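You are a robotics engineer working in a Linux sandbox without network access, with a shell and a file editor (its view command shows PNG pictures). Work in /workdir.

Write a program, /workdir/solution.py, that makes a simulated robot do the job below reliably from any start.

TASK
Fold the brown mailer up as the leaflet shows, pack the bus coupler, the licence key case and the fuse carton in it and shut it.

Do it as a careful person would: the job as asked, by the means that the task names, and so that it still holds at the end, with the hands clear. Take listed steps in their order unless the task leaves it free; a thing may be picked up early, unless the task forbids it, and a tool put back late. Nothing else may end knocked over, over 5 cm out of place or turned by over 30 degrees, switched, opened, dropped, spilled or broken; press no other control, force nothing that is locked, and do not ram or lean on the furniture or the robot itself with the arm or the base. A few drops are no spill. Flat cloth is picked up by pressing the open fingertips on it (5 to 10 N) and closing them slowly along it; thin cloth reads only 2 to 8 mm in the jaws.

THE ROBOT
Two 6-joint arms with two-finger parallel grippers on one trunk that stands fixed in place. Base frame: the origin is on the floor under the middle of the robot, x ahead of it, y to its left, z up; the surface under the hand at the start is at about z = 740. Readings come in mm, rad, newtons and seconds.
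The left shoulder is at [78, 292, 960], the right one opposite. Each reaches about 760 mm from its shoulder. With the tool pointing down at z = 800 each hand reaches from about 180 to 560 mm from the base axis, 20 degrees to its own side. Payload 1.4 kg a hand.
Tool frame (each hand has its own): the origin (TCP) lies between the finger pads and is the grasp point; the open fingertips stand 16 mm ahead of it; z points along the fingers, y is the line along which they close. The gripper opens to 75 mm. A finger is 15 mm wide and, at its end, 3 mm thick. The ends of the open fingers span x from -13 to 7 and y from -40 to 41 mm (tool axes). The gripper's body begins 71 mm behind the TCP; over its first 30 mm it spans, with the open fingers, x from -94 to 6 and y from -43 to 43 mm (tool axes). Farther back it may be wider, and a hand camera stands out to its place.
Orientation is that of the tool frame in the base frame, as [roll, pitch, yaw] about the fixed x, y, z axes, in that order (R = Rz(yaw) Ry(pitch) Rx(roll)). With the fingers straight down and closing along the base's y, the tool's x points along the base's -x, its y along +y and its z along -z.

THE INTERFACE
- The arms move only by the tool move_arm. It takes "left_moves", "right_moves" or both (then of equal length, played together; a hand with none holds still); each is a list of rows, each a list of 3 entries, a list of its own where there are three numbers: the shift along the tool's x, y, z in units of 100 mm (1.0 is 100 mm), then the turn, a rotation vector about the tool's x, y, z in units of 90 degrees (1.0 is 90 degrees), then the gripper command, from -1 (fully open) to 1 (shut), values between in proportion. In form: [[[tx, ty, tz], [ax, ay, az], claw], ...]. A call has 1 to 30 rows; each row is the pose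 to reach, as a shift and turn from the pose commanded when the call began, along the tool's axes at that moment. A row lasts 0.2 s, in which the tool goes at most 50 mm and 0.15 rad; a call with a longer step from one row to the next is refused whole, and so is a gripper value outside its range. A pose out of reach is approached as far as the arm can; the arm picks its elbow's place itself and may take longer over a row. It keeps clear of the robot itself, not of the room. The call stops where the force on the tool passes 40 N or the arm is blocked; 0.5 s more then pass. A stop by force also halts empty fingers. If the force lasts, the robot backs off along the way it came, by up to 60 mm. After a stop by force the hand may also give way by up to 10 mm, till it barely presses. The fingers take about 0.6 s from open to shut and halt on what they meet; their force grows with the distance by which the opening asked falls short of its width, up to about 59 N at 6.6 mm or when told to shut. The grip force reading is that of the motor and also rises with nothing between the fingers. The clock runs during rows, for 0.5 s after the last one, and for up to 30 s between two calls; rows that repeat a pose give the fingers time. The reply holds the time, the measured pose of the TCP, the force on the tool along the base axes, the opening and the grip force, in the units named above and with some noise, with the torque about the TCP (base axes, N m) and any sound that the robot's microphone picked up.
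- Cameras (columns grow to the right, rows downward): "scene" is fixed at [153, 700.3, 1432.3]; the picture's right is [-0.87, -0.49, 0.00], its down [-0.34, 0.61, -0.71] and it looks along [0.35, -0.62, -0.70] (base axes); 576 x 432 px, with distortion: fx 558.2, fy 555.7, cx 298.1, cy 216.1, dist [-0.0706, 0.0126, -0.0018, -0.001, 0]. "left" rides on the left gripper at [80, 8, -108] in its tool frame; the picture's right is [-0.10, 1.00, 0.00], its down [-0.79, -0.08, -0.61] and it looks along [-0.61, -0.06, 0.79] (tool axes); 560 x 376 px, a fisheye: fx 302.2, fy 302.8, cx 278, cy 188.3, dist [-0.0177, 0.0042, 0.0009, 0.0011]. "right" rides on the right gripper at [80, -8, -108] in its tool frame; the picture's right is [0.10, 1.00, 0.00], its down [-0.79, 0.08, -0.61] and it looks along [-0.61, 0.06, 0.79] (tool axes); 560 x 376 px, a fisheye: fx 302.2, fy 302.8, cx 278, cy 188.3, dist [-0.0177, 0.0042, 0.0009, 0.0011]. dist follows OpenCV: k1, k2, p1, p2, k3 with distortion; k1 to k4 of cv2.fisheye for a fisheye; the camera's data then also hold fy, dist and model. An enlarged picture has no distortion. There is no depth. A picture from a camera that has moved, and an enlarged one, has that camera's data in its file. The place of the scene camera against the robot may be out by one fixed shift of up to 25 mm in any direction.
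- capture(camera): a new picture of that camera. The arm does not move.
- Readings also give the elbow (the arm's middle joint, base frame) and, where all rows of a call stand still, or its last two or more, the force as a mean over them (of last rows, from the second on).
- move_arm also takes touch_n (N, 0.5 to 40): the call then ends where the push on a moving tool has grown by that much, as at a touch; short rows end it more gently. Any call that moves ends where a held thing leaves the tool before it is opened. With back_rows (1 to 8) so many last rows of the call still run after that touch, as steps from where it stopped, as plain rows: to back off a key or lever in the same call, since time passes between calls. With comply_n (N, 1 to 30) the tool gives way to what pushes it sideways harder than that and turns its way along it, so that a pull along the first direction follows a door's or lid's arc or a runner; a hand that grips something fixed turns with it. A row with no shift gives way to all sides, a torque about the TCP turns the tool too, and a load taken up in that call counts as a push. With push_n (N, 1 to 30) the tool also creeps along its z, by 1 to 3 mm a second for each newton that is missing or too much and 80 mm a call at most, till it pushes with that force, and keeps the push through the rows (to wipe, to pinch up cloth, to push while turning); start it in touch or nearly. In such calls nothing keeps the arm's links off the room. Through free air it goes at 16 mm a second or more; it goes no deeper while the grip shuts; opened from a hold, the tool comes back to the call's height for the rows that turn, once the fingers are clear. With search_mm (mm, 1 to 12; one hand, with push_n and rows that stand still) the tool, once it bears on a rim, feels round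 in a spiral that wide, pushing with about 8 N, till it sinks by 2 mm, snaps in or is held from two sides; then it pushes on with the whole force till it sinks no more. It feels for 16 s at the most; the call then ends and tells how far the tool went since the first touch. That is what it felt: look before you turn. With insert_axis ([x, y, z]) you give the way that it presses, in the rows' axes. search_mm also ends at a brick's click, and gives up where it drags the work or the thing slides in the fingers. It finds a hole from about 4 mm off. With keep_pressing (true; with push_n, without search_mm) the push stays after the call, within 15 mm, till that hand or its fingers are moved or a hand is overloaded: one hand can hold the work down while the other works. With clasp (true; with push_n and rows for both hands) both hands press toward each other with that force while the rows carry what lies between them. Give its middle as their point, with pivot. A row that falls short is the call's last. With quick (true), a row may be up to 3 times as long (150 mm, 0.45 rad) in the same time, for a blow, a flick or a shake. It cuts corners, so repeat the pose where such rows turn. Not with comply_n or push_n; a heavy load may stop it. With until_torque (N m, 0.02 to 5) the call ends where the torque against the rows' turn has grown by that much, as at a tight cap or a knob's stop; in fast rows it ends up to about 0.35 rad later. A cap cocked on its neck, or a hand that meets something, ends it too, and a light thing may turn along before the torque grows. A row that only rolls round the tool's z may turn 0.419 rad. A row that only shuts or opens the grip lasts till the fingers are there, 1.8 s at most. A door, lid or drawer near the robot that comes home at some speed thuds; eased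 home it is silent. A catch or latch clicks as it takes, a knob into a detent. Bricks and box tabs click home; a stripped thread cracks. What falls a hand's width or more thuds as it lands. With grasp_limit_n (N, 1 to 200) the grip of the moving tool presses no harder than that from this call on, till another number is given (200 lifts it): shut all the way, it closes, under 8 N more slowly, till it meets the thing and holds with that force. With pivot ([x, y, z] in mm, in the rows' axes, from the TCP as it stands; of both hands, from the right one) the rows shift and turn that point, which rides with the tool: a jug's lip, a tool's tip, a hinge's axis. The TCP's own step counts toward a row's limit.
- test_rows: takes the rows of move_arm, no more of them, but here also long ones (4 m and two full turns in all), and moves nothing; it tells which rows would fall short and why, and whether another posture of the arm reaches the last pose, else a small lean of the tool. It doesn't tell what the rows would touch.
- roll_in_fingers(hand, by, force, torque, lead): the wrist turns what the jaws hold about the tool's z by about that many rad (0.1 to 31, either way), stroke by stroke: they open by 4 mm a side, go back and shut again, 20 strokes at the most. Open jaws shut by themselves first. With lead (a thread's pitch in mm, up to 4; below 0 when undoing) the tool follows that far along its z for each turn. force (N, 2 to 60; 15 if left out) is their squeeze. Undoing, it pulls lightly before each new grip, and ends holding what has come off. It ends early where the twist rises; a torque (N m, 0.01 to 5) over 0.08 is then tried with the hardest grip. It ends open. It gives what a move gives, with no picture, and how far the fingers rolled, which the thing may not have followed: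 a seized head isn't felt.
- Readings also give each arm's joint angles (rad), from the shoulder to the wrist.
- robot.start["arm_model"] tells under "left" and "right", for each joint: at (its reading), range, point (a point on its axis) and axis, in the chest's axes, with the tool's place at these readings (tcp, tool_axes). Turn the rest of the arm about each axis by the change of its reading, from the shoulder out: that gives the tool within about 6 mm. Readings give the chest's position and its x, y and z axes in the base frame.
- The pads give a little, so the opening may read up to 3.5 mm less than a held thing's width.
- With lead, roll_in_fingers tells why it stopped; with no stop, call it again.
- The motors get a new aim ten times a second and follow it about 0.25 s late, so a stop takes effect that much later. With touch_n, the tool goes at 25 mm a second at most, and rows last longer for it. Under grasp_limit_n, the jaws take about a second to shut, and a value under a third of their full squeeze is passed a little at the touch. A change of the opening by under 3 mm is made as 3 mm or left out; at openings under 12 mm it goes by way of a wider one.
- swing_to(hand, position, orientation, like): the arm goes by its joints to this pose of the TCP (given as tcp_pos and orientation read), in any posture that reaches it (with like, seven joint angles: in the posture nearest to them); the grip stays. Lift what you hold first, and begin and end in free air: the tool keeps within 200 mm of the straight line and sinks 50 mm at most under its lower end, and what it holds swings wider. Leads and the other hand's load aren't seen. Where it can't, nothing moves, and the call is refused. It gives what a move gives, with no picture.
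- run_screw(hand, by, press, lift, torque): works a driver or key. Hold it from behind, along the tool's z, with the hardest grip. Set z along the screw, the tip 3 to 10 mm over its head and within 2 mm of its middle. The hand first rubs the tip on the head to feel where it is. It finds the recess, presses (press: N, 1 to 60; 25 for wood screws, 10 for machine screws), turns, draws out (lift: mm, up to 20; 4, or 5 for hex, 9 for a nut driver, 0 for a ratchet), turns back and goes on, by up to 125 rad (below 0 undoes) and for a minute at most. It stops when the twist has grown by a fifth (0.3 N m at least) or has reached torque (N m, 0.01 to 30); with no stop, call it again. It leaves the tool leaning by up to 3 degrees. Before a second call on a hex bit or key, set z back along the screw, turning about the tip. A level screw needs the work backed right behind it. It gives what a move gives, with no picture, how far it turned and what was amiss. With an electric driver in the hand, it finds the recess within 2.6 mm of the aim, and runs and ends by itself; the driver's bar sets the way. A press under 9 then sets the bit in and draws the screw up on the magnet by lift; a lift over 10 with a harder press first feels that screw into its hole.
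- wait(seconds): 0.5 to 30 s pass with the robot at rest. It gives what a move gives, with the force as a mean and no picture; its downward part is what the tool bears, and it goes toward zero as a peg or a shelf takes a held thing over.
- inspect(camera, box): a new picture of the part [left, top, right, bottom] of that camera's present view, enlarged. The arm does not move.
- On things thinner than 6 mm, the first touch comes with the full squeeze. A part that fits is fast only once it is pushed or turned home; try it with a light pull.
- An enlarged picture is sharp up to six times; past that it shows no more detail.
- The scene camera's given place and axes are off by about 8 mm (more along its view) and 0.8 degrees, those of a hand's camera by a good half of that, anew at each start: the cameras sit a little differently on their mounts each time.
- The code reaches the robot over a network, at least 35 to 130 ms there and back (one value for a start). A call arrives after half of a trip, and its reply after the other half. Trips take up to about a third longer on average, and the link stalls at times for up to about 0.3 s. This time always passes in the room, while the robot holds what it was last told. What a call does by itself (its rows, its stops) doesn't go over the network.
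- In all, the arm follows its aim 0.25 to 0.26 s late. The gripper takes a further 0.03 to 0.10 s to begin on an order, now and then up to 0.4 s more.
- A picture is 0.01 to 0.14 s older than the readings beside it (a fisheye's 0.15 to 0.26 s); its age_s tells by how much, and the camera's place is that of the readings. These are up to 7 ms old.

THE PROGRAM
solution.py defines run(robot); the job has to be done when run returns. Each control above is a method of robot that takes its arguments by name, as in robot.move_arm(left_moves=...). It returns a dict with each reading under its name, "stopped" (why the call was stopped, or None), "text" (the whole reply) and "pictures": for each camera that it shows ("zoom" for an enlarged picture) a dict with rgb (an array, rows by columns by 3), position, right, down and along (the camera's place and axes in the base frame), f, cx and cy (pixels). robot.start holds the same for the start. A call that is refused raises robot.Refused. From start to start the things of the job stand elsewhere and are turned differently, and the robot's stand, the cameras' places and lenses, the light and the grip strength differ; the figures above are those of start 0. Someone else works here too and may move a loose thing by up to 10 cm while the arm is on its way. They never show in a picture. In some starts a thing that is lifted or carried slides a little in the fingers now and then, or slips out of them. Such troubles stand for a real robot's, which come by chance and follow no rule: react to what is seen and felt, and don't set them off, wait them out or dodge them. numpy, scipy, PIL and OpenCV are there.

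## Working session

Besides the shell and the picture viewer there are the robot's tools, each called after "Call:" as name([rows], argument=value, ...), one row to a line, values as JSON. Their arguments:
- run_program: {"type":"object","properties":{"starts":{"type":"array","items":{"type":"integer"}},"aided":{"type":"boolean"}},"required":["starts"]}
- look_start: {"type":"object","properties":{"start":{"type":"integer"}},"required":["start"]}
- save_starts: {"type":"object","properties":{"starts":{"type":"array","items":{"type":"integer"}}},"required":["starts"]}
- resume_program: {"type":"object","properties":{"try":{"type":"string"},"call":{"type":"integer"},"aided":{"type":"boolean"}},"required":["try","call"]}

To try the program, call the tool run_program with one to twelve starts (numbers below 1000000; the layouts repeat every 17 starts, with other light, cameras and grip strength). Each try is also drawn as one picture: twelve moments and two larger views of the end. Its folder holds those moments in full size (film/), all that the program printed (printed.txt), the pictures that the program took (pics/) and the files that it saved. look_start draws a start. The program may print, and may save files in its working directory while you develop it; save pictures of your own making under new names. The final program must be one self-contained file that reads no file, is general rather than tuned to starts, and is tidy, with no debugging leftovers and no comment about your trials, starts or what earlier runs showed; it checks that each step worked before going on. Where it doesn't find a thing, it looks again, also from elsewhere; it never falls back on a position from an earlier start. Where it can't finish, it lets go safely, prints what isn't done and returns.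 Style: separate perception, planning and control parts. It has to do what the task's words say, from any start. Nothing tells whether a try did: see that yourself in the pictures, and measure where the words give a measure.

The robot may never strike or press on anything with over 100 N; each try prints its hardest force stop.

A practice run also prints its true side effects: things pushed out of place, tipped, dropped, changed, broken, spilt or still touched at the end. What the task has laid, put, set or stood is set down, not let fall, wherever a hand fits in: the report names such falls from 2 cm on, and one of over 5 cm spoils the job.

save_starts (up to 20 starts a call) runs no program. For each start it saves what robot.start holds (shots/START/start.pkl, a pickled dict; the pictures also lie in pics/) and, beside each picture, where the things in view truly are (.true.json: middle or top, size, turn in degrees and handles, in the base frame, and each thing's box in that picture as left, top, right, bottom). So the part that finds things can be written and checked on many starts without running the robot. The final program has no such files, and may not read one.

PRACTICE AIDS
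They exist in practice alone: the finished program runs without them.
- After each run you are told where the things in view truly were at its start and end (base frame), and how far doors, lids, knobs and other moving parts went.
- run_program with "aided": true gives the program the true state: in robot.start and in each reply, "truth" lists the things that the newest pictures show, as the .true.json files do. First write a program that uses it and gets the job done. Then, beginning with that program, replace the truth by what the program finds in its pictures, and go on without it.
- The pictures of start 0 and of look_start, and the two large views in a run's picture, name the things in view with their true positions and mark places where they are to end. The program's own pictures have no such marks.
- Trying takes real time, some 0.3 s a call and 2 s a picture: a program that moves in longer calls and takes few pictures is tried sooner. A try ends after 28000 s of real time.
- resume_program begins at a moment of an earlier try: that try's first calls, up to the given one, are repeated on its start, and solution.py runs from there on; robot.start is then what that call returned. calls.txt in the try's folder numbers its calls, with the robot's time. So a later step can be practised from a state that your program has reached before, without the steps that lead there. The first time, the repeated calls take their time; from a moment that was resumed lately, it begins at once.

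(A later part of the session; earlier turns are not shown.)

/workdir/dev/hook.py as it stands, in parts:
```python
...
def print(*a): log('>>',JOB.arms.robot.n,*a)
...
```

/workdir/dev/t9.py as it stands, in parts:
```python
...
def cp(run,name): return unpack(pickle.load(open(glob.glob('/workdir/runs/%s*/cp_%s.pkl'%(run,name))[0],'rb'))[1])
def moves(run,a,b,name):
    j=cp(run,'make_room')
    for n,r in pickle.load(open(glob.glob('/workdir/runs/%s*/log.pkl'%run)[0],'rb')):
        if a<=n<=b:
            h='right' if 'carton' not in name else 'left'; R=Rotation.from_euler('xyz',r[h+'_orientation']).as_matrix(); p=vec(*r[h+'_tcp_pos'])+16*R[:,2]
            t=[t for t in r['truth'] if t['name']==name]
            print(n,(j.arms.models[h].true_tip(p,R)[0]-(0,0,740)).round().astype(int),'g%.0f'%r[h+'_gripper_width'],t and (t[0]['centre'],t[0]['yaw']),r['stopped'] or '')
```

```bash
cd /workdir; sed -n 330,620p src/g_job.py; cat dev/s2.py dev/hook.py dev/o.sh; cat dev/build.py
```

```text
        for _ in range(3):
            if self.box.near(self.route.ahead, 120, 45):
                return
            try:
                self.arms.move(left=round_lid(self.box.turned(-90)))
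                self.grip_front("left", 0)
                self.slide_mailer(0)
            except Stopped:
                self.let_go()
                self.observe("right")
        raise Failure("the mailer could not be turned to face ahead")

    def fold_ears(self, hand):
        self.hold_front(OTHER[hand])
        for end, wall in ((1, "back"), (-1, "front")):
            if not self.is_folded(f"{hand} {wall} ear"):
                self.fold_ear(hand, end)
        self.go_home(hand)

    def fold_ear(self, hand, end):
        arms, ear = self.arms, Ear(hand, self.box, end, 75 if end > 0 else 88)
        start = shifted(ear.behind(0), (24 if end > 0 else -16) * self.box.R[:, 0])
        outside = shifted(start, 50 * SIDE[hand] * self.box.R[:, 1])
        arms.swing(**{hand: raised(outside, 70)})
        arms.move(**{hand: [outside, start]})
        arms.move(step=10, **{hand: [ear.behind(a) for a in range(0, 151, 10)]})
        arms.wait(6)
        arms.move(step=8, **{hand: [ear.behind(a, np.interp(a, (85, 145), (0, 1))) for a in range(140, 59, -10)]})
        arms.move(**{hand: backed_off(ear.behind(60, 0), 70)})

    def fold_side(self, hand):
        self.hold_front(OTHER[hand])
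        if self.angles["back"] < 82:
            self.nudge_back(hand, 92 if self.is_folded(f"{OTHER[hand]} outer") else 98)
        self.raise_side(hand)
        self.roll_side(hand)
        self.lock_side(hand)
        self.go_home(hand)

    def nudge_back(self, hand, top):
        """A crease sticks where it is left, within some degrees: this leaves the back wall nearly upright."""
        path = [behind_back(hand, self.box, a) for a in (52, 75, 86, top, 88, 82, 72, 52)]
        outside = shifted(path[0], 85 * SIDE[hand] * self.box.R[:, 1])
        self.arms.swing(**{hand: raised(outside, 30)})
        self.arms.move(**{hand: [outside, path[0]]})
        self.arms.move(step=7, **{hand: path[1:]})
        self.arms.move(**{hand: [outside, raised(outside, 30)]})

    def raise_side(self, hand):
        """The other hand, which holds the front wall, tilts the mailer so that the fingertips get under the flap."""
        arms, holder = self.arms, OTHER[hand]
        flap = Flap(hand, self.box, BASE_Y, FLAP_END - BASE_Y, 2 * BASE_X, along=-25)
        hold = arms.aims[holder]
        level = hold._replace(force=np.zeros(3))
        arms.swing(**{hand: flap.at(flap.length + 40, 80, 55)})
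        arms.move(step=8, turn=2, **{holder: [level, tilted(level, self.box, hand, 12)]})
        arms.move(**{hand: flap.at(flap.length + 20, 28, 55)})
        arms.move(step=15, **{hand: flap.at(flap.length - 24, 28, 55)})
        arms.move(step=8, turn=2, **{holder: [level, hold]})
        arms.move(step=10, **{hand: [flap.around(radius, a, np.interp(a, (15, 45), (55, 66)), 4, 0.9) for radius, a in
                                     ((122, 18), (120, 30), (115, 45), (112, 60), (112, 75), (112, 90))]})
        if np.linalg.norm(arms.tip(hand).p - arms.aims[hand].p) > 14:
            raise Stopped("the side flap has caught on something")

    def roll_side(self, hand):
        path = [((93, 45), (60, 110), (-2, -1)), ((92, 47), (42, 96), (-2, -1.5)), ((92, 48), (34, 76), (-1, -2)),
                ((91, 45), (38, 56), (0, -2)), ((91, 36), (50, 36), (0, -2)), ((91, 30), (62, 30), (0, -2))]
        self.insist(hand, [straddle(hand, self.box, *points, force=force) for *points, force in path], step=8, turn=5)

    def insist(self, hand, path, **options):
        """A move in which the jaws are meant to close in on what they hold; the other hand keeps its hold."""
        arms, other = self.arms, OTHER[hand]
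        hold = arms.aims[other]
        try:
            arms.move(**options, **{hand: path})
        except Slipped:
            arms.move(**options, **{hand: path if isinstance(path, Pose) else path[-1], other: hold})

    def lock_side(self, hand):
        """The jaws bring the tab over its slot; the palm presses on the wall; it clicks home as the jaws ease off."""
        arms, box = self.arms, self.box
        arms.move(step=6, turn=4, **{hand: wall_pinch(hand, box, 30, 29, out=77)})
        arms.heard = ""
        for down in (16, 20, 22):
            self.insist(hand, wall_pinch(hand, box, 32, 13), squeeze=200, rest=4)
            self.insist(hand, wall_pinch(hand, box, 30, 0), squeeze=10, rest=5)
            self.insist(hand, [wall_pinch(hand, box, 20, 0, 2), wall_pinch(hand, box, 12, 0, down)], step=5)
            self.insist(hand, wall_pinch(hand, box, 12, 13, down), rest=4)
            if "click" in arms.heard:
                break
        self.insist(hand, wall_pinch(hand, box, 28, 13), step=10)
        arms.move(rest=2, squeeze=200, **{hand: wall_pinch(hand, box, 28, 30)})
        arms.move(**{hand: backed_off(wall_pinch(hand, box, 40, 30), 110)})

    def pick(self, name):
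        """Tows the thing to where it can be gripped, if need be, and lifts it. Returns the hand and its lean."""
        arms, width = self.arms, THINGS[name].width
        for _ in range(8):
            hand, in_the_way = nearer_hand(self.things[name]), np.vstack([self.mailer_points(), self.room.standing])
            grip = choose_grip(arms.models[hand], self.things[name], in_the_way)
            if grip is None:
                self.tow(name, next(place for place in self.places_for(name, self.mailer_points()) if all(
                    choose_grip(arms.models[hand], place.turned(turn), in_the_way) for turn in (0, -15, 15))))
            elif self.approach(name, hand, item_grip(grip.place, grip.lean, CARRY_HEIGHT, MAX_GAP)):
                seen, gap = self.things[name], min(width + 26, MAX_GAP)
                place = Frame(seen.x, seen.y, grip.place.yaw + wrap(seen.yaw - grip.place.yaw, 180))
                arms.move(**{hand: item_grip(place, grip.lean, 55, gap)})
                arms.follow(hand, [item_grip(place, grip.lean, up, gap) for up in (36, 22, 4)], 12)
                arms.move(squeeze=25, rest=6, **{hand: arms.aims[hand]._replace(gap=0.0)})
                if abs(arms.opening(hand) - width) < 6:
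                    arms.move(step=20, **{hand: item_grip(place, grip.lean, CARRY_HEIGHT, 0)})
                    return hand, grip.lean
                arms.move(squeeze=200, rest=3, **{hand: arms.aims[hand]._replace(gap=MAX_GAP)})
                arms.move(**{hand: item_grip(place, grip.lean, CARRY_HEIGHT, MAX_GAP)})
        raise Failure(f"the {name} could not be picked up")

    def put_in(self, name, hand, lean, floor):
        arms, gap = self.arms, THINGS[name].width + 7

        def at(*place):
            return over_box(hand, self.box, lean, *place)

        arms.swing(**{hand: at(-30, 250, CARRY_HEIGHT)})
        arms.move(**{hand: [at(-22, 0, CARRY_HEIGHT), at(-2, 0, 100)]})
        arms.move(step=15, **{hand: at(-2, 0, floor + 14)})
        arms.move(step=5, **{hand: at(-2, 0, floor + 4, 0, 3)})
        arms.move(rest=4, squeeze=200, **{hand: at(-2, 0, floor + 4, gap)})
        arms.move(step=20, **{hand: [at(-2, 0, 90, gap), at(-25, 0, CARRY_HEIGHT, gap)]})
        arms.move(**{hand: at(-30, 250, 130, gap)})

    def pack(self, name):
        floor = CARD + THING_HEIGHT * (len(THINGS) - len(self.things))
        for _ in range(4):
            hand = nearer_hand(self.things[name])
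            try:
                if not self.box.near(self.route.ahead, 25, 10):
                    self.hold_front(OTHER[hand])
                self.leave_front()
                hand, lean = self.pick(name)
                self.put_in(name, hand, lean, floor)
            except Stopped:
                self.let_go()
            if lies_inside(name, self.observe(hand), self.box, floor):
                del self.things[name]
                return
            self.find_things(name)
        raise Failure(f"the {name} could not be put in")

    def fold_lid_flaps(self, hand):
        """Folds the wing on a hand's side, and the tuck flap, while the other hand holds the lid."""
        self.leave_front()
        self.clamp_lid(OTHER[hand])
        if not self.is_folded(f"{hand} wing"):
            self.fold_wing(hand)
        if not self.is_folded("tuck"):
            self.fold_tuck(hand)
        self.go_home(hand)
        self.leave_lid(OTHER[hand])
        self.go_home()

    def fold_last_wing(self, hand):
        self.hold_front(OTHER[hand])
        self.fold_wing(hand)
        self.go_home(hand)
        self.leave_front()

    def clamp_lid(self, hand):
        arms = self.arms
        arms.swing(**{hand: raised(lid_clamp(hand, self.box, 175, 50), 20)})
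        arms.move(**{hand: lid_clamp(hand, self.box, 64, 50)})
        arms.move(squeeze=200, rest=4, **{hand: lid_clamp(hand, self.box, 64, 0)})

    def leave_lid(self, hand):
        self.arms.move(rest=3, **{hand: lid_clamp(hand, self.box, 64, 40)})
        self.arms.move(**{hand: lid_clamp(hand, self.box, 170, 40)})

    def fold_wing(self, hand):
        arms, box = self.arms, self.box
        start = shifted(behind_wing(hand, box, 0), 16 * box.R[:, 0])
        outside = shifted(start, 55 * SIDE[hand] * box.R[:, 1])
        arms.swing(**{hand: raised(outside, 30)})
        arms.move(**{hand: [outside, start]})
        arms.move(step=10, **{hand: [behind_wing(hand, box, a) for a in (*range(0, 150, 10), 152)]})
        arms.wait(6)
        arms.move(step=8, **{hand: [behind_wing(hand, box, a, np.interp(a, (85, 145), (0, 1))) for a in range(140, 59, -10)]})
        arms.move(**{hand: backed_off(behind_wing(hand, box, 60, 0), 70)})

    def fold_tuck(self, hand):
        """The soft wrists need to be told the force: it grows till the flap gives, and the other hand answers it."""
        arms, box, holder = self.arms, self.box, OTHER[hand]
        hold = arms.aims[holder]

        def push_to(angle, push, **options):
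            pose = behind_tuck(hand, box, angle, push)
            arms.move(**options, **{hand: pose, holder: hold._replace(force=-pose.force * (1, 1, 0))})

        start = shifted(behind_tuck(hand, box, 0), 16 * box.R[:, 0])
        arms.swing(**{hand: shifted(start, 80 * SIDE[hand] * box.R[:, 1])})
        arms.move(**{hand: start})
        angle, push = 0.0, 1.5
        for _ in range(25):
            push_to(min(angle + 14, 120), push, step=10)
            before, angle = angle, tuck_angle(box, arms.tip(hand))
            if angle > 114:
                break
            push = np.clip(push + (min(before + 12, 118) - angle) / 10, 0.5, 7)
        arms.wait(6)
        for angle, share in ((100, 0.7), (80, 0.3), (60, 0), (40, 0)):
            push_to(angle, share * push, step=8)
        arms.move(**{hand: shifted(behind_tuck(hand, box, 40), 110 * SIDE[hand] * box.R[:, 1])})

    def shut_lid(self, hand):
        arms, box = self.arms, self.box
        start = corner_pinch(hand, box, 0, 50, 0, 25)
        arms.swing(**{hand: shifted(raised(start, 30), 60 * SIDE[hand] * box.R[:, 1])})
        arms.move(**{hand: raised(start, 15)})
        path = [(2, 70, 0, 22), (5, 88, 0, 18), (10, 100, 0, 15), (16, 105, 0, 10), (22, 106, 0, 4), (28, 108, 0, 0), (35, 110, -3),
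                (42, 113, -8), (48, 115, -13), (54, 116, -18), (60, 115, -22), (65, 113, -25)]
        arms.follow(hand, [corner_pinch(hand, box, *step) for step in path], 15)
        self.press_lid(OTHER[hand], hand)

    def press_lid(self, hand, pincher):
        """One hand takes the lid over from the one that pinches it, and presses it home."""
        arms, box = self.arms, self.box
        arms.swing(**{hand: backed_off(on_lid(hand, box, 66, 20), 80)})
        arms.move(**{hand: on_lid(hand, box, 66, 15)})
        arms.move(step=5, **{hand: on_lid(hand, box, 68, 0, 2.5)})
        released = arms.tip(pincher)._replace(gap=MAX_GAP)
        arms.move(step=3, **{pincher: released})
        arms.move(**{pincher: [backed_off(released, 25), shifted(backed_off(released, 70), 60 * SIDE[pincher] * box.R[:, 1])]})
        arms.move(step=5, **{hand: [on_lid(hand, box, lid, 0, down) for lid, down in ((78, 3), (88, 3), (92, 4), (94, 8))]})
        arms.wait(5)
        arms.move(step=3, **{hand: [on_lid(hand, box, 90), on_lid(hand, box, 90, 12)]})
        arms.move(**{hand: backed_off(on_lid(hand, box, 90, 40), 80)})
        self.go_home()

    # ---- the whole -------------------------------------------------------------------

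    def achieve(self, creases, eye, step, attempts=3):
        """Does a step till the pictures of one hand show its creases folded."""
        for attempt in range(attempts):
            try:
                step(attempt)
            except Stopped as stop:
                print(f"Starting the {creases[0]} again, as {stop}.")
                self.let_go()
            self.observe(eye, creases)
            if all(map(self.is_folded, creases)):
                return
        raise Failure(f"the {' and the '.join(name for name in creases if not self.is_folded(name))} would not fold")

    def make_room(self):
        self.learn_arms()
        self.look_round()
        self.clear_way()
        self.slide_blank(self.route.via)

    def raise_ends(self):
        self.achieve(["back"], "right", self.raise_back, 8)
        self.achieve(["front"], "right", lambda _: self.raise_front())
        self.turn_ahead()

    def turn_in_ears(self):
        for hand in ("right", "left"):
            self.achieve([f"{hand} back ear", f"{hand} front ear"], hand, lambda _: self.fold_ears(hand))

    def roll_sides(self):
        for hand in ("left", "right"):
            self.achieve([f"{hand} outer", f"{hand} top", f"{hand} inner"], hand, lambda _: self.fold_side(hand))

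    def pack_things(self):
        for name in THINGS:
            self.pack(name)

    def fold_flaps(self):
        self.achieve(["right wing", "tuck"], "right", lambda _: self.fold_lid_flaps("right"))
        self.achieve(["left wing"], "left", lambda _: self.fold_last_wing("left"))

    def shut(self):
        self.achieve(["lid", "tuck"], "right", lambda _: self.shut_lid("right"), 1)
def script(job,spy): stages(job,spy,ALL)

# ---------------- dev harness
import pickle,base64,builtins,traceback
np.set_printoptions(suppress=True,precision=1,linewidth=220)
_out=open('out.txt','w')
def log(*a): builtins.print(*a,file=_out,flush=True)
SHORT={'front wall':'F','back wall':'B','lid':'L','tuck flap':'T'}
SKIP=[]
class Spy:
    def __init__(s,robot,n=0): s.r=robot; s.n=n; s.start=robot.start; s.T={}; s.scene=None; s.take(robot.start); s.L=[]
    def take(s,r):
        for t in r.get('truth',[]): s.T[t['name']]=t
        s.fresh={t['name'] for t in r.get('truth',[])}
    def __getattr__(s,k):
        f=getattr(s.r,k)
        if not callable(f) or k=='Refused': return f
        def g(**a):
            r=f(**a); s.n+=1; s.take(r); s.reply=r
            if k=='move_arm': s.L.append((s.n,{k:v for k,v in r.items() if k!='pictures'}))
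            return r
        return g
    def angles(s,skip=SKIP):
        return ' '.join('%s=%.0f'%(SHORT.get(n[13:],''.join(w[0] for w in n.split()[2:])),t['now']) for n,t in sorted(s.T.items()) if 'now' in t and abs(t['now'])>1.5 and n in s.fresh and not any(k in n for k in skip))
    def frame(s):
        t=s.T['brown mailer']; return Frame(t['centre'][0],t['centre'][1],t['yaw']+90)
    def zoom(s,p,half):
        if s.scene is None: s.scene=s.capture(camera='scene')['pictures']['scene']
        c=s.scene; d=np.asarray(p)-c['position']; z=d@c['along']; x,y=d@c['right']/z,d@c['down']/z
        k=1+c['dist'][0]*(x*x+y*y); u,v=c['cx']+c['f']*x*k,c['cy']+c['fy']*y*k; w=half*c['f']/z
        H,W=c['rgb'].shape[:2]; u=np.clip(u,w,W-w); v=np.clip(v,w*.75,H-w*.75)
        s.inspect(camera='scene',box=[int(u-w),int(v-w*.75),int(u+w),int(v+w*.75)])
VERBOSE=[False]; ZOOM=[None]; GAUGE=[None]; HZ=[None]
_play=Arms._play
WANT={}
def AIM(self,h,rows): return WANT[h].p
_move,_swing=Arms.move,Arms.swing
def spy_move(self,*a,**k):
    WANT.update({h:(k[h] if isinstance(k[h],Pose) else k[h][-1]) for h in HANDS if h in k}); return _move(self,*a,**k)
def spy_swing(self,*a,**k):
    WANT.update({h:k[h] for h in HANDS if h in k}); return _swing(self,*a,**k)
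Arms.move,Arms.swing=spy_move,spy_swing
def spy_play(self,rows,rest,**o):
    try: _play(self,rows,rest,**o)
    finally:
        r=self.robot
        if r.L: r.L[-1][1]['cmd']={h:inverse(h,*self.sent[h])[0] for h in HANDS}
        if VERBOSE[0] and JOB.box:
            f=JOB.box; m=r.T.get('brown mailer')
            s=' '.join('%s %s d%s F%s'%(h[0],np.round(f.to_local(self.tip(h).p)).astype(int),np.round(f.R.T@(self.tip(h).p-AIM(self,h,rows))).astype(int),np.round(f.R.T@self.push(h),1))+(' g%.0f/%.0f'%(rows[h][-1].gap,self.opening(h)) if self.opening(h)>1 else '') for h in rows)
            snd=[l for l in self.reply['text'].split('\n') if any(w in l for w in ('sound','click','hear','thud','stopped','short'))]
            log(r.n,s,'|',r.angles(),'|',m and '%s %.0f'%(np.round(f.to_local(m['centre'])).astype(int),wrap(m['yaw']+90-f.yaw))+(' tilt %s'%m['tilt'] if m['tilt'] else ''),*snd)
        if ZOOM[0] and JOB.box and min(self.tip(h).p[2] for h in rows)<TABLE_Z+ZOOM[0][2]: r.zoom(JOB.box.to_world(ZOOM[0][0]),ZOOM[0][1])
        if HZ[0]:
            h,w=HZ[0]; r.inspect(camera=h,box=[max(0,278-w),max(0,164-int(w*.75)),min(560,278+w),min(376,164+int(w*.75))]) if w else r.capture(camera=h)
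Arms._play=spy_play
_look=Arms.look
LOOKS=[]; TAG=['']
def spy_look(self,hand):
    r=self.robot; v=_look(self,hand)
    LOOKS.append(dict(tag=TAG[0],n=r.n,hand=hand,pic={**r.reply['pictures'][hand],'rgb':cv2.imencode('.png',r.reply['pictures'][hand]['rgb'])[1]},tip=self.read_tip(hand),errors=self.models[hand].errors,gap=self.opening(hand),
        other=tuple(self.tip(OTHER[hand])),T={k:dict(t) for k,t in r.T.items()},fresh=set(r.fresh),gauge=GAUGE[0],box=JOB.box and (JOB.box.x,JOB.box.y,JOB.box.yaw)))
    return v
Arms.look=spy_look
def true_box():
    """truth in the calibrated gauge"""
    t=JOB.arms.robot.frame(); g=GAUGE[0]
    return Frame(t.x+g[0],t.y+g[1],t.yaw+g[2])
def set_gauge():
    t=JOB.arms.robot.frame(); b=JOB.box; GAUGE[0]=(b.x-t.x,b.y-t.y,wrap(b.yaw-t.yaw)); log('gauge',np.array(GAUGE[0]))
def checkpoint(name):
    a=JOB.arms; r=a.robot; a.robot=None; rep=a.reply; a.reply={k:v for k,v in rep.items() if k not in('pictures','truth')}; a.heard=''
    pickle.dump((r.n,pack(JOB),GAUGE[0],r.T),open('cp_%s.pkl'%name,'wb')); a.robot=r; a.reply=rep
    log('==',name,r.n,'t=%.0f'%rep['time'])
def pack(o):
    if isinstance(o,tuple) and hasattr(o,'_fields'): return ('@t',type(o).__name__,[pack(v) for v in o])
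    if isinstance(o,(list,tuple)): return ('@l',isinstance(o,list),[pack(v) for v in o])
    if isinstance(o,dict): return {k:pack(v) for k,v in o.items()}
    if hasattr(o,'__dict__') and type(o).__name__ in globals(): return None if type(o).__name__=='View' else ('@o',type(o).__name__,pack(o.__dict__))
    return o
def unpack(o):
    if isinstance(o,dict): return {k:unpack(v) for k,v in o.items()}
    if isinstance(o,tuple):
        if o[0]=='@t': return globals()[o[1]](*map(unpack,o[2]))
        if o[0]=='@l': return (list if o[1] else tuple)(map(unpack,o[2]))
        x=object.__new__(globals()[o[1]]); x.__dict__=unpack(o[2]); return x
    return o
def run(robot):
    global JOB
    spy=Spy(robot); JOB=Job(spy)
    if STATE:
        n,j,GAUGE[0],T=pickle.loads(base64.b64decode(STATE)); old=unpack(j); JOB.arms.__dict__.update({k:v for k,v in old.arms.__dict__.items() if k!='robot'})
        JOB.__dict__.update({k:v for k,v in old.__dict__.items() if k!='arms'}); spy.n=n; spy.T={**T,**spy.T}
    try: script(JOB,spy)
    except Exception: log('FAIL',spy.n,traceback.format_exc().strip().split('\n')[-1],[(f.name,f.lineno) for f in traceback.extract_tb(__import__('sys').exc_info()[2])][-5:])
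    pickle.dump(spy.L,open('log.pkl','wb')); pickle.dump(LOOKS,open('looks.pkl','wb'))
def short(n): return {'front':'F','back':'B','lid':'L','tuck':'T'}.get(n,''.join(w[0] for w in n.split()))
def true_angles(spy): return {n[13:].replace('wall top','top').replace('lid wing','wing').replace(' wall','').replace(' flap',''):t['now'] for n,t in spy.T.items() if 'now' in t}
_observe=Job.observe
def spy_observe(self,hand,creases=()):
    r=self.arms.robot; TAG[0]='obs'; v=_observe(self,hand,creases); TAG[0]=''; b=self.box; A=true_angles(r)
    t=true_box() if GAUGE[0] and r.T else b
    log('obs',r.n,hand[0],'%.0f,%.0f,%.0f'%(b.x,b.y,b.yaw),'e%.0f,%.0f,%.0f'%(b.x-t.x,b.y-t.y,wrap(b.yaw-t.yaw)),' '.join('%s%.0f/%.0f'%(short(c),self.angles[c],A.get(c,-99)) for c in dict.fromkeys(['back','front','lid',*creases])))
    return v
Job.observe=spy_observe
def print(*a): log('>>',JOB.arms.robot.n,*a)
_letgo=Job.let_go
def spy_letgo(self):
    import sys; log('let_go',self.arms.robot.n,str(sys.exc_info()[1])[:90]); _letgo(self)
Job.let_go=spy_letgo
def stages(job,spy,names):
    for n in names:
        getattr(job,n)()
        if n=='make_room':
            job.slide_blank(job.route.sideways); set_gauge(); log([len(g) for g in job.groups],job.route,job.things)
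        if n=='pack_things': log(*[job.box.to_local(spy.T[k]['centre']) for k in THINGS if k in spy.T])
        checkpoint(n)
ALL='make_room raise_ends turn_in_ears roll_sides pack_things fold_flaps shut'.split()
#!/bin/bash
# last run's log, short
cd /workdir; for d in $(ls -d runs/$(ls runs | tail -1 | cut -c1-3)*); do echo $d; cat $d/out.txt | cut -c1-${1:-150} | grep -v ' 23[0-9]\] d'; done
"""build.py script.py [RUN[_startS] checkpoint]"""
import sys,glob,base64,pickle
src=''.join(open(f).read() for f in sorted(glob.glob('/workdir/src/[a-h]_*.py')))
state=None
if len(sys.argv)>2:
    f=sorted(glob.glob('/workdir/runs/%s*/cp_%s.pkl'%(sys.argv[2].zfill(3),sys.argv[3])))[0]; b=open(f,'rb').read(); state=base64.b64encode(b).decode()
    print('resume',f.split('/')[3],pickle.loads(b)[0])
out=src+open('/workdir/dev/hook.py').read()+'\nSTATE=%r\n'%state+open(sys.argv[1]).read()
compile(out,'s','exec'); open('/workdir/solution.py','w').write(out)
if len(sys.argv)>2:
    import subprocess; sys.stdout.flush(); subprocess.run(['python3','/workdir/dev/drys.py',sys.argv[1],f])
```

```bash
cd /workdir; dev/o.sh 220; cat dev/lg.py dev/t9.py dev/lib.py | cut -c1-220
```

```text
runs/079_start1
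gauge [-0.7 -3.1  0.1]
[14, 2, 2, 2] Route(via=(426.7, 131.5, 177.8 deg), sideways=(390.0, 10.0, 90.0 deg), ahead=(395.0, 0.0, 0.0 deg)) {'bus coupler': (262.0, -219.0, 2.0 deg), 'licence key case': (630.0, -206.0, 26.0 deg), 'fuse carton': (5
== make_room 111 t=210
obs 135 r 401,10,93 e-0,-0,-1 B84/85 F1/0 L4/0
obs 158 r 401,13,93 e-1,0,-0 B64/70 F80/82 L16/0
obs 171 r 393,-3,0 e-1,-4,-1 B70/72 F90/88 L7/0
== raise_ends 171 t=362
obs 191 r 393,1,0 e-1,-0,-1 B63/63 F89/88 L-1/0 rbe87/85 rfe84/88
obs 219 l 392,1,0 e0,0,-0 B65/63 F90/88 L-2/0 lbe93/90 lfe88/90
== turn_in_ears 219 t=489
obs 246 l 397,-5,-1 e-0,-2,-0 B85/84 F88/88 L-1/-0 lo85/90 lt97/91 li91/88
obs 282 r 399,-2,-1 e-1,-1,-1 B86/85 F90/88 L-1/-0 ro89/90 rt89/92 ri89/87
== roll_sides 282 t=641
FAIL 366 <run_path>.Failure: the bus coupler could not be picked up [('script', 1912), ('stages', 1904), ('pack_things', 1785), ('pack', 1651), ('pick', 1627)]
runs/079_start2
gauge [-0.3 -0.4  0. ]
[14, 2, 2, 2, 2, 2] Route(via=(420.0, 52.9, 19.5 deg), sideways=(390.0, 10.0, 90.0 deg), ahead=(395.0, 0.0, 0.0 deg)) {'bus coupler': (290.0, -275.0, 82.0 deg), 'licence key case': (549.0, -260.0, -90.0 deg), 'fuse carto
== make_room 125 t=252
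obs 149 r 383,6,88 e-2,-1,0 B85/85 F1/0 L2/1
obs 172 r 382,7,88 e-3,-0,0 B67/70 F48/82 L10/1
obs 185 r 393,-5,0 e-1,-4,0 B71/73 F90/88 L8/1
== raise_ends 185 t=409
obs 205 r 393,-3,0 e-2,-1,0 B64/63 F90/88 L-1/1 rbe87/84 rfe81/88
obs 233 l 393,1,0 e-0,2,0 B66/64 F89/88 L-2/1 lbe94/89 lfe93/92
== turn_in_ears 233 t=539
>> 249 Starting the left outer again, as stopped in row 2 (left hand): the force on the tool passed its limit at 40 N (the readings are from after the stop); the commanded pose is now the measured one.
let_go 249 stopped in row 2 (left hand): the force on the tool passed its limit at 40 N (the readings
obs 262 l 398,-4,-1 e-1,-1,0 B85/84 F89/87 L-1/0 lo87/90 lt97/93 li90/86
obs 297 r 393,-3,-1 e-1,-1,-0 B87/85 F91/89 L-2/0 ro89/90 rt99/91 ri86/88
== roll_sides 297 t=691
obs 323 r 391,-3,-3 e-1,-1,-0 B86/84 F91/89 L-3/-1
obs 345 r 391,-3,-3 e-2,-0,0 B85/84 F91/89 L-3/-1
obs 367 l 393,-2,-2 e1,1,1 B86/84 F89/89 L-3/-1
[-1.2 -4.5 11. ] [-4.1 -8.6 27. ] [-7.4  3.3 43. ]
== pack_things 367 t=817
obs 407 r 384,-2,-3 e-2,-1,0 B87/85 F91/89 L1/3 rw86/90 T73/72
obs 429 l 382,0,-1 e0,0,1 B90/89 F89/88 L1/2 lw88/89
== fold_flaps 429 t=955
obs 460 r 378,-2,-2 e-3,-1,0 B92/91 F86/84 L109/92 T66/88
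== shut 460 t=1014
runs/079_start3
gauge [2.8 6.1 0.4]
[14, 2, 2, 2, 2] Route(via=(355.4, 85.6, -24.1 deg), sideways=(390.0, 10.0, 90.0 deg), ahead=(395.0, 0.0, 0.0 deg)) {'bus coupler': (532.0, -283.0, 22.0 deg), 'licence key case': (288.0, -296.0, 22.0 deg), 'fuse carton':
== make_room 113 t=213
obs 137 r 374,7,83 e-1,-1,0 B85/84 F0/0 L2/2
obs 160 r 373,7,82 e-3,-2,-0 B69/70 F47/83 L1/2
obs 173 r 392,-5,1 e-0,-4,0 B71/73 F90/89 L5/2
== raise_ends 173 t=363
obs 193 r 392,-2,0 e-1,-2,0 B63/62 F89/89 L1/2 rbe86/84 rfe88/89
obs 221 l 391,1,0 e-0,0,0 B65/64 F88/88 L0/2 lbe93/90 lfe92/92
== turn_in_ears 221 t=489
>> 238 Starting the left outer again, as stopped in row 1 (left hand): the force on the tool passed its limit at 40 N (the readings are from after the stop); the commanded pose is now the measured one.
let_go 238 stopped in row 1 (left hand): the force on the tool passed its limit at 40 N (the readings
obs 251 l 396,-4,-1 e-0,0,-0 B84/84 F88/88 L-1/1 lo87/90 lt100/90 li85/89
obs 278 r 392,-1,-0 e-1,-1,-1 B85/84 F91/90 L-0/1 ro89/90 rt89/91 ri89/89
== roll_sides 278 t=622
obs 304 r 390,-2,-2 e-1,-3,-1 B84/84 F89/87 L-2/0
FAIL 384 <run_path>.Failure: the licence key case could not be picked up [('script', 1912), ('stages', 1904), ('pack_things', 1785), ('pack', 1651), ('pick', 1627)]
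runs/079_start5
gauge [ 3.1 -1.7 -1. ]
[14, 2, 2, 2, 2, 2] Route(via=(422.6, 126.6, -65.1 deg), sideways=(390.0, 10.0, 90.0 deg), ahead=(395.0, 0.0, 0.0 deg)) {'bus coupler': (282.0, -279.0, -34.0 deg), 'licence key case': (609.0, -236.0, 74.0 deg), 'fuse car
== make_room 125 t=249
obs 149 r 380,7,87 e-1,-1,0 B84/85 F1/0 L2/-0
obs 172 r 379,9,87 e-2,-0,0 B70/71 F46/82 L1/-0
obs 185 r 393,-1,1 e-0,-4,1 B70/72 F90/88 L7/-0
== raise_ends 185 t=400
obs 205 r 392,2,1 e-1,-1,1 B63/63 F89/88 L0/-0 rbe86/84 rfe84/90
obs 233 l 391,3,1 e0,-1,1 B65/64 F88/87 L-2/-0 lbe90/88 lfe89/90
== turn_in_ears 233 t=526
obs 261 l 396,-2,-0 e-0,-2,1 B85/85 F89/87 L-2/-1 lo87/90 lt96/91 li91/88
obs 297 r 398,-1,-0 e-1,-1,-0 B86/85 F89/88 L-2/-0 ro89/90 rt89/93 ri89/87
== roll_sides 297 t=679
obs 353 r 399,-0,-3 e-1,-1,0 B85/84 F89/88 L-3/-2
obs 385 r 399,0,-3 e-1,-1,0 B85/84 F89/88 L-3/-2
obs 417 l 400,0,-2 e0,-1,1 B85/84 F88/88 L-3/-2
[-6.2 -3.6 11. ] [-9.2 -3.6 27. ] [-8.7 13.4 43. ]
== pack_things 417 t=878
obs 457 r 391,1,-3 e-1,-2,0 B87/86 F88/88 L2/2 rw90/87 T68/69
obs 479 l 390,1,-2 e-0,-1,1 B90/89 F88/88 L2/2 lw89/87
== fold_flaps 479 t=1012
obs 510 r 389,-1,-2 e-1,-1,1 B92/91 F85/84 L111/92 T65/88
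== shut 510 t=1071
runs/079_start6
gauge [15.3 -1.9  0.1]
[14, 2, 2, 2, 2] Route(via=(360.4, 38.6, 24.2 deg), sideways=(390.0, 10.0, 90.0 deg), ahead=(395.0, 0.0, 0.0 deg)) {'bus coupler': (293.0, -292.0, 14.0 deg), 'licence key case': (618.0, -225.0, 34.0 deg), 'fuse carton': 
== make_room 123 t=236
obs 147 r 385,5,89 e-2,-2,0 B82/85 F1/0 L6/1
obs 170 r 385,7,89 e-3,-2,0 B72/71 F47/82 L-1/1
obs 183 r 393,-3,1 e-3,-4,-0 B72/74 F89/88 L5/1
== raise_ends 183 t=390
obs 203 r 392,-1,1 e-3,-2,-1 B63/63 F89/88 L1/1 rbe87/85 rfe80/91
obs 231 l 391,2,1 e-2,1,-0 B65/63 F90/88 L-2/1 lbe91/89 lfe89/92
== turn_in_ears 231 t=519
obs 262 l 395,-3,-0 e-2,-1,-0 B86/85 F89/88 L-3/-0 lo87/90 lt96/90 li91/89
obs 293 r 396,-0,1 e-3,-2,-0 B86/85 F89/88 L-1/0 ro89/90 rt89/95 ri89/85
== roll_sides 293 t=673
obs 329 r 397,1,-2 e-2,-1,-0 B86/85 F88/87 L-2/-1
obs 351 r 398,0,-2 e-2,-2,-0 B86/85 F88/87 L-3/-1
obs 373 l 398,2,-1 e-1,-0,1 B85/85 F88/87 L-3/-1
[-18.9  -2.3  11. ] [-20.7 -12.4  27. ] [-5.8 -7.1 43. ]
== pack_things 373 t=813
obs 412 r 387,1,-2 e-2,-2,-1 B86/85 F88/87 L3/4 rw90/89 T69/69
obs 434 l 387,3,-1 e-1,-1,-0 B90/88 F88/88 L2/3 lw89/88
== fold_flaps 434 t=950
obs 465 r 384,3,-0 e-3,-2,-1 B92/91 F86/84 L111/92 T65/88
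== shut 465 t=1010
runs/079_start7
gauge [-1.6 -1.5  0.1]
[14, 2, 2, 2] Route(via=(432.2, -4.0, 29.8 deg), sideways=(390.0, 10.0, 90.0 deg), ahead=(395.0, 0.0, 0.0 deg)) {'bus coupler': (345.0, -299.0, -46.0 deg), 'licence key case': (639.0, -305.0, 50.0 deg), 'fuse carton': (6
== make_room 91 t=170
obs 115 r 380,2,85 e-1,1,1 B85/85 F1/0 L3/2
obs 138 r 379,3,84 e-1,-0,0 B64/70 F46/83 L16/2
obs 151 r 395,-3,1 e-1,-4,-0 B72/74 F90/88 L7/2
== raise_ends 151 t=319
obs 171 r 395,-1,1 e-1,-1,-0 B63/63 F90/88 L2/2 rbe87/85 rfe88/89
obs 199 l 394,1,1 e-0,1,0 B66/64 F89/88 L-1/1 lbe95/88 lfe93/93
== turn_in_ears 199 t=444
>> 216 Starting the left outer again, as stopped in row 2 (left hand): the force on the tool passed its limit at 40 N (the readings are from after the stop); the commanded pose is now the measured one.
let_go 216 stopped in row 2 (left hand): the force on the tool passed its limit at 40 N (the readings
obs 229 l 400,-4,0 e-1,-1,0 B86/84 F89/87 L-2/1 lo86/90 lt97/93 li91/86
obs 256 r 394,0,1 e-0,-0,-1 B86/84 F91/90 L0/2 ro89/90 rt89/91 ri89/88
== roll_sides 256 t=577
obs 282 r 396,-1,-3 e-0,-1,-1 B86/84 F89/88 L-3/-0
obs 314 r 396,-0,-3 e-0,-1,-1 B85/84 F89/88 L-3/-0
obs 346 l 396,0,-3 e-1,-0,0 B85/84 F88/88 L-2/-0
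[-1.9 -5.3 11. ] [-3.9 -5.4 27. ] [ 9.1 -5.8 43. ]
== pack_things 346 t=729
obs 385 r 383,-0,-3 e0,-1,-1 B88/85 F89/88 L0/3 rw88/90 T69/70
obs 407 l 379,3,-2 e-1,0,1 B90/90 F89/88 L2/2 lw92/89
== fold_flaps 407 t=860
FAIL 452 <run_path>.Failure: the mailer was not seen where and as it should be [('stages', 1904), ('shut', 1792), ('achieve', 1759), ('spy_observe', 1892), ('observe', 1308)]
"""lg.py RUN_startS from to [checkpoint for gauge]: tips in the true box frame and crease angles per move"""
import sys
exec(open('/workdir/dev/lib.py').read())
_h=open('/workdir/dev/hook.py').read(); exec(_h[_h.index('def pack('):_h.index('def run(')])
np.set_printoptions(precision=0)
d=glob.glob('/workdir/runs/%s*'%sys.argv[1])[0]; a,b=int(sys.argv[2]),int(sys.argv[3]); only=sys.argv[4].split(',') if len(sys.argv)>4 else None
cps=sorted(glob.glob(d+'/cp_*.pkl'))
if cps: n,j,G,T=pickle.load(open(cps[0],'rb')); models=unpack(j).arms.models
else:
    import re,base64
    n,j,G,T=pickle.loads(base64.b64decode(re.search(r"STATE='([^']*)'",open(d+'/solution.py').read()).group(1))); models=unpack(j).arms.models
SHORT={'front wall':'F','back wall':'B','lid':'L','tuck flap':'T'}
f=None; f0=None; prev={}
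for n,r in pickle.load(open(d+'/log.pkl','rb')):
    T={t['name']:t for t in r.get('truth',[])}
    if 'brown mailer' in T: t=T['brown mailer']; f=Frame(t['centre'][0]+G[0],t['centre'][1]+G[1],t['yaw']+90+G[2]); tilt=t['tilt']
    if not a<=n<=b or 'cmd' not in r: continue
    f0=f0 or f; s=''
    for h in HANDS:
        R=Rotation.from_euler('xyz',r[h+'_orientation']).as_matrix(); p=vec(*r[h+'_tcp_pos'])+16*R[:,2]
        tip=models[h].true_tip(p,R)[0]; q=inverse(h,p,R)[0]; F=np.linalg.lstsq(give(h,q),r['cmd'][h]-q,rcond=None)[0]
        if np.linalg.norm(f0.to_local(tip)[:2])<300: s+=' %s%s F%s g%.0f'%(h[0],f0.to_local(tip).astype(int),np.round(f0.R.T@F).astype(int),r[h+'_gripper_width'])
    ang=' '.join('%s=%.0f'%(k,t['now']) for k,t in sorted((SHORT.get(n_[13:],''.join(w[0] for w in n_.split()[2:])),t) for n_,t in T.items() if 'now' in t) if (abs(t['now'])>1.5 and not only) or (only and k in only))
    snd=[w for w in ('click','thud','stopped') if w in r['text']]
    print(n,s.replace('[ ','[').replace('  ',' ').replace('  ',' '),'|',ang,'|',f0.to_local(f.origin)[:2].astype(int),'%.0f'%wrap(f.yaw-f0.yaw),'tilt %s'%tilt if tilt else '',*snd)
exec(open('/workdir/dev/t5.py').read().split("if __name__")[0])
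_h=open('/workdir/dev/hook.py').read(); exec(_h[_h.index('def pack('):_h.index('def run(')])
def cp(run,name): return unpack(pickle.load(open(glob.glob('/workdir/runs/%s*/cp_%s.pkl'%(run,name))[0],'rb'))[1])
def moves(run,a,b,name):
    j=cp(run,'make_room')
    for n,r in pickle.load(open(glob.glob('/workdir/runs/%s*/log.pkl'%run)[0],'rb')):
        if a<=n<=b:
            h='right' if 'carton' not in name else 'left'; R=Rotation.from_euler('xyz',r[h+'_orientation']).as_matrix(); p=vec(*r[h+'_tcp_pos'])+16*R[:,2]
            t=[t for t in r['truth'] if t['name']==name]
            print(n,(j.arms.models[h].true_tip(p,R)[0]-(0,0,740)).round().astype(int),'g%.0f'%r[h+'_gripper_width'],t and (t[0]['centre'],t[0]['yaw']),r['stopped'] or '')
import glob
exec(''.join(open(f).read() for f in sorted(glob.glob('/workdir/src/[a-h]_*.py'))))
np.set_printoptions(suppress=True,precision=2,linewidth=200)
import pickle
def looks(run):
    out=pickle.load(open(glob.glob('/workdir/runs/%s*/looks.pkl'%run)[0],'rb'))
    for l in out: l['pic']['rgb']=cv2.imdecode(l['pic']['rgb'],1)
    return out
def view_of(l): return View(l['pic'],ArmModel(l['hand'],l['errors']),l['tip'],l['gap'])
```

```bash
cd /workdir; cat dev/t2.py dev/t5.py dev/t6.py dev/t7.py dev/lay.py| cut -c1-240; ls shots | head -40; df -h . | tail -1
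```

```text
exec(open('/workdir/dev/dry.py').read())
Job.observe=lambda *a:None
DryArms.opening=lambda s,h: max(s.aims[h].gap,2)
for x,y,yaw in ((370,0,0),(385,0,0),(395,0,0),(410,0,0),(400,12,5),(400,-12,-5)):
    b=Frame(x,y,yaw)
    j=dry(b,[lambda j:j.fold_ears('right'),lambda j:j.fold_ears('left'),lambda j:j.fold_side('left'),lambda j:j.fold_side('right'),lambda j:j.put_in('bus coupler','right',20,3),lambda j:j.put_in('fuse carton','left',20,35),
     lambda j:j.fold_lid_flaps('right'),lambda j:j.fold_last_wing('left'),lambda j:j.shut_lid('right'),lambda j:[j.arms.swing(**{h:p}) for h in HANDS for p in mailer_poses(h,b)]],holder=None,route=Route(b,b,b),angles=dict.fromkeys(PANELS,0.
exec(open('/workdir/dev/lib.py').read())
import sys,time
def name_of(n): return n[13:].replace('wall top','top').replace('lid wing','wing').replace(' wall','').replace(' flap','')
def truth(l):
    t=l['T']['brown mailer']; g=l['gauge']
    return Frame(t['centre'][0]+g[0],t['centre'][1]+g[1],t['yaw']+90+g[2]),{**dict.fromkeys(PANELS,0.),**{name_of(n):t['now'] for n,t in l['T'].items() if 'now' in t}}
def overlay(v,rgb,box,angles,col=(255,255,0),im=None):
    im=rgb.copy() if im is None else im
    for name,(R,t) in fold(angles).items():
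        o=np.array(PANELS[name].outline,float); o=np.vstack([np.linspace(a,b,6) for a,b in zip(o,np.roll(o,-1,0))])
        cv2.polylines(im,[np.round(v.project(box.to_world(np.column_stack([o,np.full(len(o),1.5)])@R.T+t))*16).astype(np.int32)],True,col,1,cv2.LINE_AA,4)
    return im
def grid(ims,cols,fn,sc=1):
    ims=[cv2.resize(i,None,fx=sc,fy=sc,interpolation=cv2.INTER_AREA) for i in ims]; ims+=[0*ims[0]]*(-len(ims)%cols)
    cv2.imwrite(fn,np.vstack([np.hstack(ims[i:i+cols]) for i in range(0,len(ims),cols)])[...,::-1])
if __name__=='__main__':
    L=[l for l in looks(sys.argv[1]) if l['tag'] in sys.argv[2].split(',')]; ims=[]
    for l in L:
        im=overlay(view_of(l),l['pic']['rgb'],*truth(l)); cv2.putText(im,l['tag'],(5,15),0,.5,(255,255,255)); ims.append(im)
    grid(ims,3,'/workdir/tmp/a.png',.8)
exec(open('/workdir/dev/t5.py').read().split("if __name__")[0])
ims=[]
for run in sys.argv[1].split(','):
  for l in eval('looks(run)[%s]'%sys.argv[2]):
    im=l['pic']['rgb'][:300,90:470].copy(); cv2.putText(im,'%s %d'%(run,l['n']),(5,15),0,.5,(255,255,255)); ims.append(im)
grid(ims,3,'/workdir/tmp/a.png',1.0)
exec(open('/workdir/dev/t5.py').read().split("if __name__")[0])
from itertools import groupby
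rng=np.random.default_rng(0)
side=lambda h:{h+' outer':90,h+' top':90,h+' inner':90}
ears=lambda h:{h+' back ear':88,h+' front ear':88}
EXP={'back':{'back':85},'front':{'front':83},'rbe':ears('right'),'rfe':ears('right'),'ears':ears('left'),'left':side('left'),'sides':side('right'),'tuck':{'tuck':66,'left wing':0,'right wing':88},'flaps':{'tuck':66,'left wing':88,'right win
for run in sys.argv[1].split(','):
  L=[l for l in looks(run) if l['tag'] and l['gauge'] and l['tag']!='pick']; A=dict.fromkeys(PANELS,0.); n=0
  for tag,g in groupby(L,lambda l:l['tag']):
    g=list(g); V=[view_of(l) for l in g]; box,ang=truth(g[0]); e=EXP.get(tag,{}); cre=list(dict.fromkeys(['back','front','lid',*e])); t=time.time()
    b0=Frame(box.x+rng.normal()*7,box.y+rng.normal()*7,box.yaw+rng.normal()*2)
    b,A,sh=read_mailer(V,b0,[{**A,**e},A],cre)
    print('%-6s'%tag,'%3.0f %3.0f %3.0f'%(b.x-box.x,b.y-box.y,b.yaw-box.yaw),'%.2f'%sh,' '.join('%s %.0f/%.0f'%(''.join(w[0] for w in c.split()),A[c],ang[c]) for c in cre),'%.1fs'%(time.time()-t))
    if tag in('sides','in0','in1','in2'):
        x,y=np.meshgrid(np.arange(-40,41,2.),np.arange(-66,67,2.))
        print('   ',*[np.array([v.sample(sum(v.tints[t] for t in T.tints)*(1-v.hidden),v.project(b.to_world(np.stack([x,y,0*x+19+16*i],-1)))).mean()*100 for v in V]).round() for i,T in enumerate(THINGS.values())])
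import json,glob
def layout(s):
    T={}
    for f in glob.glob('/workdir/shots/%d/pics/*.true.json'%s):
        for t in json.load(open(f))['things']:
            if 'now' not in t: T[t['name']]=t
    return T
if __name__=='__main__':
  for s in range(17):
    T=layout(s); o=[]
    for n,t in T.items():
        if 'inside' in n: continue
        c=t.get('centre') or t.get('top')
        o.append('%s(%d,%d,%d)'%(n.split()[-1][:7],c[0],c[1],t.get('yaw',0)+(90 if n=='brown mailer' else 0))+('' if n.split()[-1] in('mailer','coupler','case','carton') else str([int(v) for v in t.get('size',[])]).replace(' ','')))
    print(s,' '.join(sorted(o,key=lambda x:['mai','cou','cas','car'].index(x[:3]) if x[:3] in['mai','cou','cas','car'] else 9)))
0
1
10
11
12
13
14
15
16
2
3
4
5
6
7
8
9
/dev/vda        252G  2.6G   79G   4% /
```

```bash
cd /workdir; python3 dev/lay.py | cut -c1-260; cat > tmp/q.py <<'E'
exec(open('/workdir/dev/t9.py').read())
moves('079_start1',283,312,'bus coupler')
j=cp('079_start1','roll_sides'); print(j.things,j.room.edge)
print('first tow'); moves('079_start1',48,75,'bus coupler')
E
python3 tmp/q.py | cut -c1-150
```

```text
0 mailer(322,86,33) coupler(506,-125,82) case(243,-199,92) carton(509,365,171)
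1 mailer(427,135,178) coupler(369,-219,3) case(609,-133,-153) carton(476,418,94)
2 mailer(455,53,19) coupler(284,-161,84) case(553,-258,91) carton(521,296,-171)
3 mailer(353,79,-24) coupler(523,-154,22) case(311,-207,-157) carton(613,320,-33)
4 mailer(416,20,-11) coupler(386,-275,7) case(608,-228,-155) carton(596,397,22)
5 mailer(418,129,-65) coupler(353,-191,147) case(563,-192,76) carton(636,337,-41)
6 mailer(346,41,24) coupler(350,-237,-165) case(571,-109,35) carton(446,302,32)
7 mailer(434,-3,30) coupler(349,-296,136) case(646,-298,-129) carton(598,267,-44)
8 mailer(350,-95,22) coupler(263,-373,20) case(538,-314,62) carton(331,236,119)
9 mailer(403,153,28) coupler(359,-181,-37) case(547,-155,-163) carton(697,395,154)
10 mailer(407,117,-6) coupler(555,-187,165) case(351,-192,-108) carton(566,302,-129) earplug(302,-460,-90)[44,44,45] t-shirt(498,-408,-91)[215,244,21]
11 mailer(321,-25,29) coupler(292,-301,17) case(429,-309,-86) carton(584,208,-153)
12 mailer(506,98,152) coupler(301,-159,-120) case(451,-189,101) carton(546,451,115)
13 mailer(463,64,214) coupler(301,-253,-111) case(500,-251,60) carton(461,307,95)
14 mailer(437,-77,35) coupler(336,-365,114) case(458,-339,-165) carton(471,195,-151) t-shirt(495,-562,-89)[215,244,21]
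15 mailer(450,-11,12) coupler(613,-157,20) case(655,-274,-55) carton(491,379,33)
16 mailer(294,-49,-22) coupler(287,-300,95) case(456,-303,50) carton(599,262,-145)
283 [ 260 -332  235] g0 ([267.0, -218.0, 748.0], 3.0) 
284 [ 260 -332  235] g0 ([267.0, -218.0, 748.0], 3.0) 
285 [ 260 -332  235] g0 ([267.0, -218.0, 748.0], 3.0) 
286 [ 260 -332  235] g0 ([267.0, -218.0, 748.0], 3.0) 
287 [ 261 -218  127] g74 ([267.0, -218.0, 748.0], 3.0) 
289 [ 263 -221   44] g0 ([267.0, -218.0, 748.0], 3.0) 
290 [ 260 -221   14] g0 ([267.0, -218.0, 748.0], 3.0) 
291 [ 329 -209   14] g0 ([270.0, -217.0, 748.0], 3.0) 
292 [ 328 -211   23] g0 ([270.0, -217.0, 748.0], 3.0) 
293 [ 324 -214  151] g0 ([270.0, -217.0, 748.0], 3.0) 
294 [ 315 -215  125] g74 ([270.0, -217.0, 748.0], 3.0) 
296 [ 261 -331  235] g0 ([270.0, -217.0, 748.0], 3.0) 
297 [ 267 -219  129] g75 ([270.0, -217.0, 748.0], 3.0) 
299 [ 268 -217   48] g0 ([270.0, -217.0, 748.0], 3.0) 
300 [ 265 -216   15] g0 ([270.0, -217.0, 748.0], 3.0) 
301 [ 329 -210   14] g0 ([271.0, -217.0, 748.0], 2.0) 
302 [ 329 -211   22] g0 ([271.0, -217.0, 748.0], 2.0) 
303 [ 322 -213  154] g0 ([271.0, -217.0, 748.0], 2.0) 
304 [ 312 -216  130] g75 ([271.0, -217.0, 748.0], 2.0) 
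306 [ 261 -330  234] g0 ([271.0, -217.0, 748.0], 2.0) 
307 [ 268 -219  127] g75 ([271.0, -217.0, 748.0], 2.0) 
309 [ 269 -221   44] g0 ([271.0, -217.0, 748.0], 2.0) 
310 [ 267 -218   14] g0 ([271.0, -217.0, 748.0], 2.0) 
311 [ 330 -210   15] g0 ([278.0, -214.0, 748.0], 3.0) 
312 [ 327 -212   23] g0 ([278.0, -214.0, 748.0], 3.0) 
{'bus coupler': (262.0, -219.0, 2.0 deg), 'licence key case': (630.0, -206.0, 26.0 deg), 'fuse carton': (559.0, 398.0, -90.0 deg)} 188.0
first tow
48 [ 309 -199  288] g75 ([369.0, -219.0, 748.0], 3.0) 
51 [ 348 -329  251] g75 ([369.0, -219.0, 748.0], 3.0) 
54 [ 336 -448  259] g75 ([369.0, -219.0, 748.0], 3.0) 
57 [ 260 -330  234] g0 ([369.0, -219.0, 748.0], 3.0) 
58 [ 369 -221  127] g75 ([369.0, -219.0, 748.0], 3.0) 
60 [ 365 -221   48] g0 ([369.0, -219.0, 748.0], 3.0) 
61 [ 362 -221   13] g0 ([369.0, -219.0, 748.0], 3.0) 
62 [ 257 -218   14] g0 ([267.0, -218.0, 748.0], 3.0) 
63 [ 256 -220   22] g0 ([267.0, -218.0, 748.0], 3.0) 
64 [ 261 -221  152] g0 ([267.0, -218.0, 748.0], 3.0) 
65 [ 269 -218  130] g75 ([267.0, -218.0, 748.0], 3.0) 
67 [ 259 -329  235] g0 ([267.0, -218.0, 748.0], 3.0) 
68 [ 549 -152  112] g75 ([267.0, -218.0, 748.0], 3.0) 
70 [ 605 -139   47] g0 ([267.0, -218.0, 748.0], 3.0) 
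71 [ 605 -136   15] g0 ([267.0, -218.0, 748.0], 3.0) 
72 [ 628 -208   15] g0 ([267.0, -218.0, 748.0], 3.0) 
73 [ 627 -209   19] g0 ([267.0, -218.0, 748.0], 3.0) 
74 [ 578 -214  139] g0 ([267.0, -218.0, 748.0], 3.0) 
75 [ 571 -211  113] g75 ([267.0, -218.0, 748.0], 3.0) 
```

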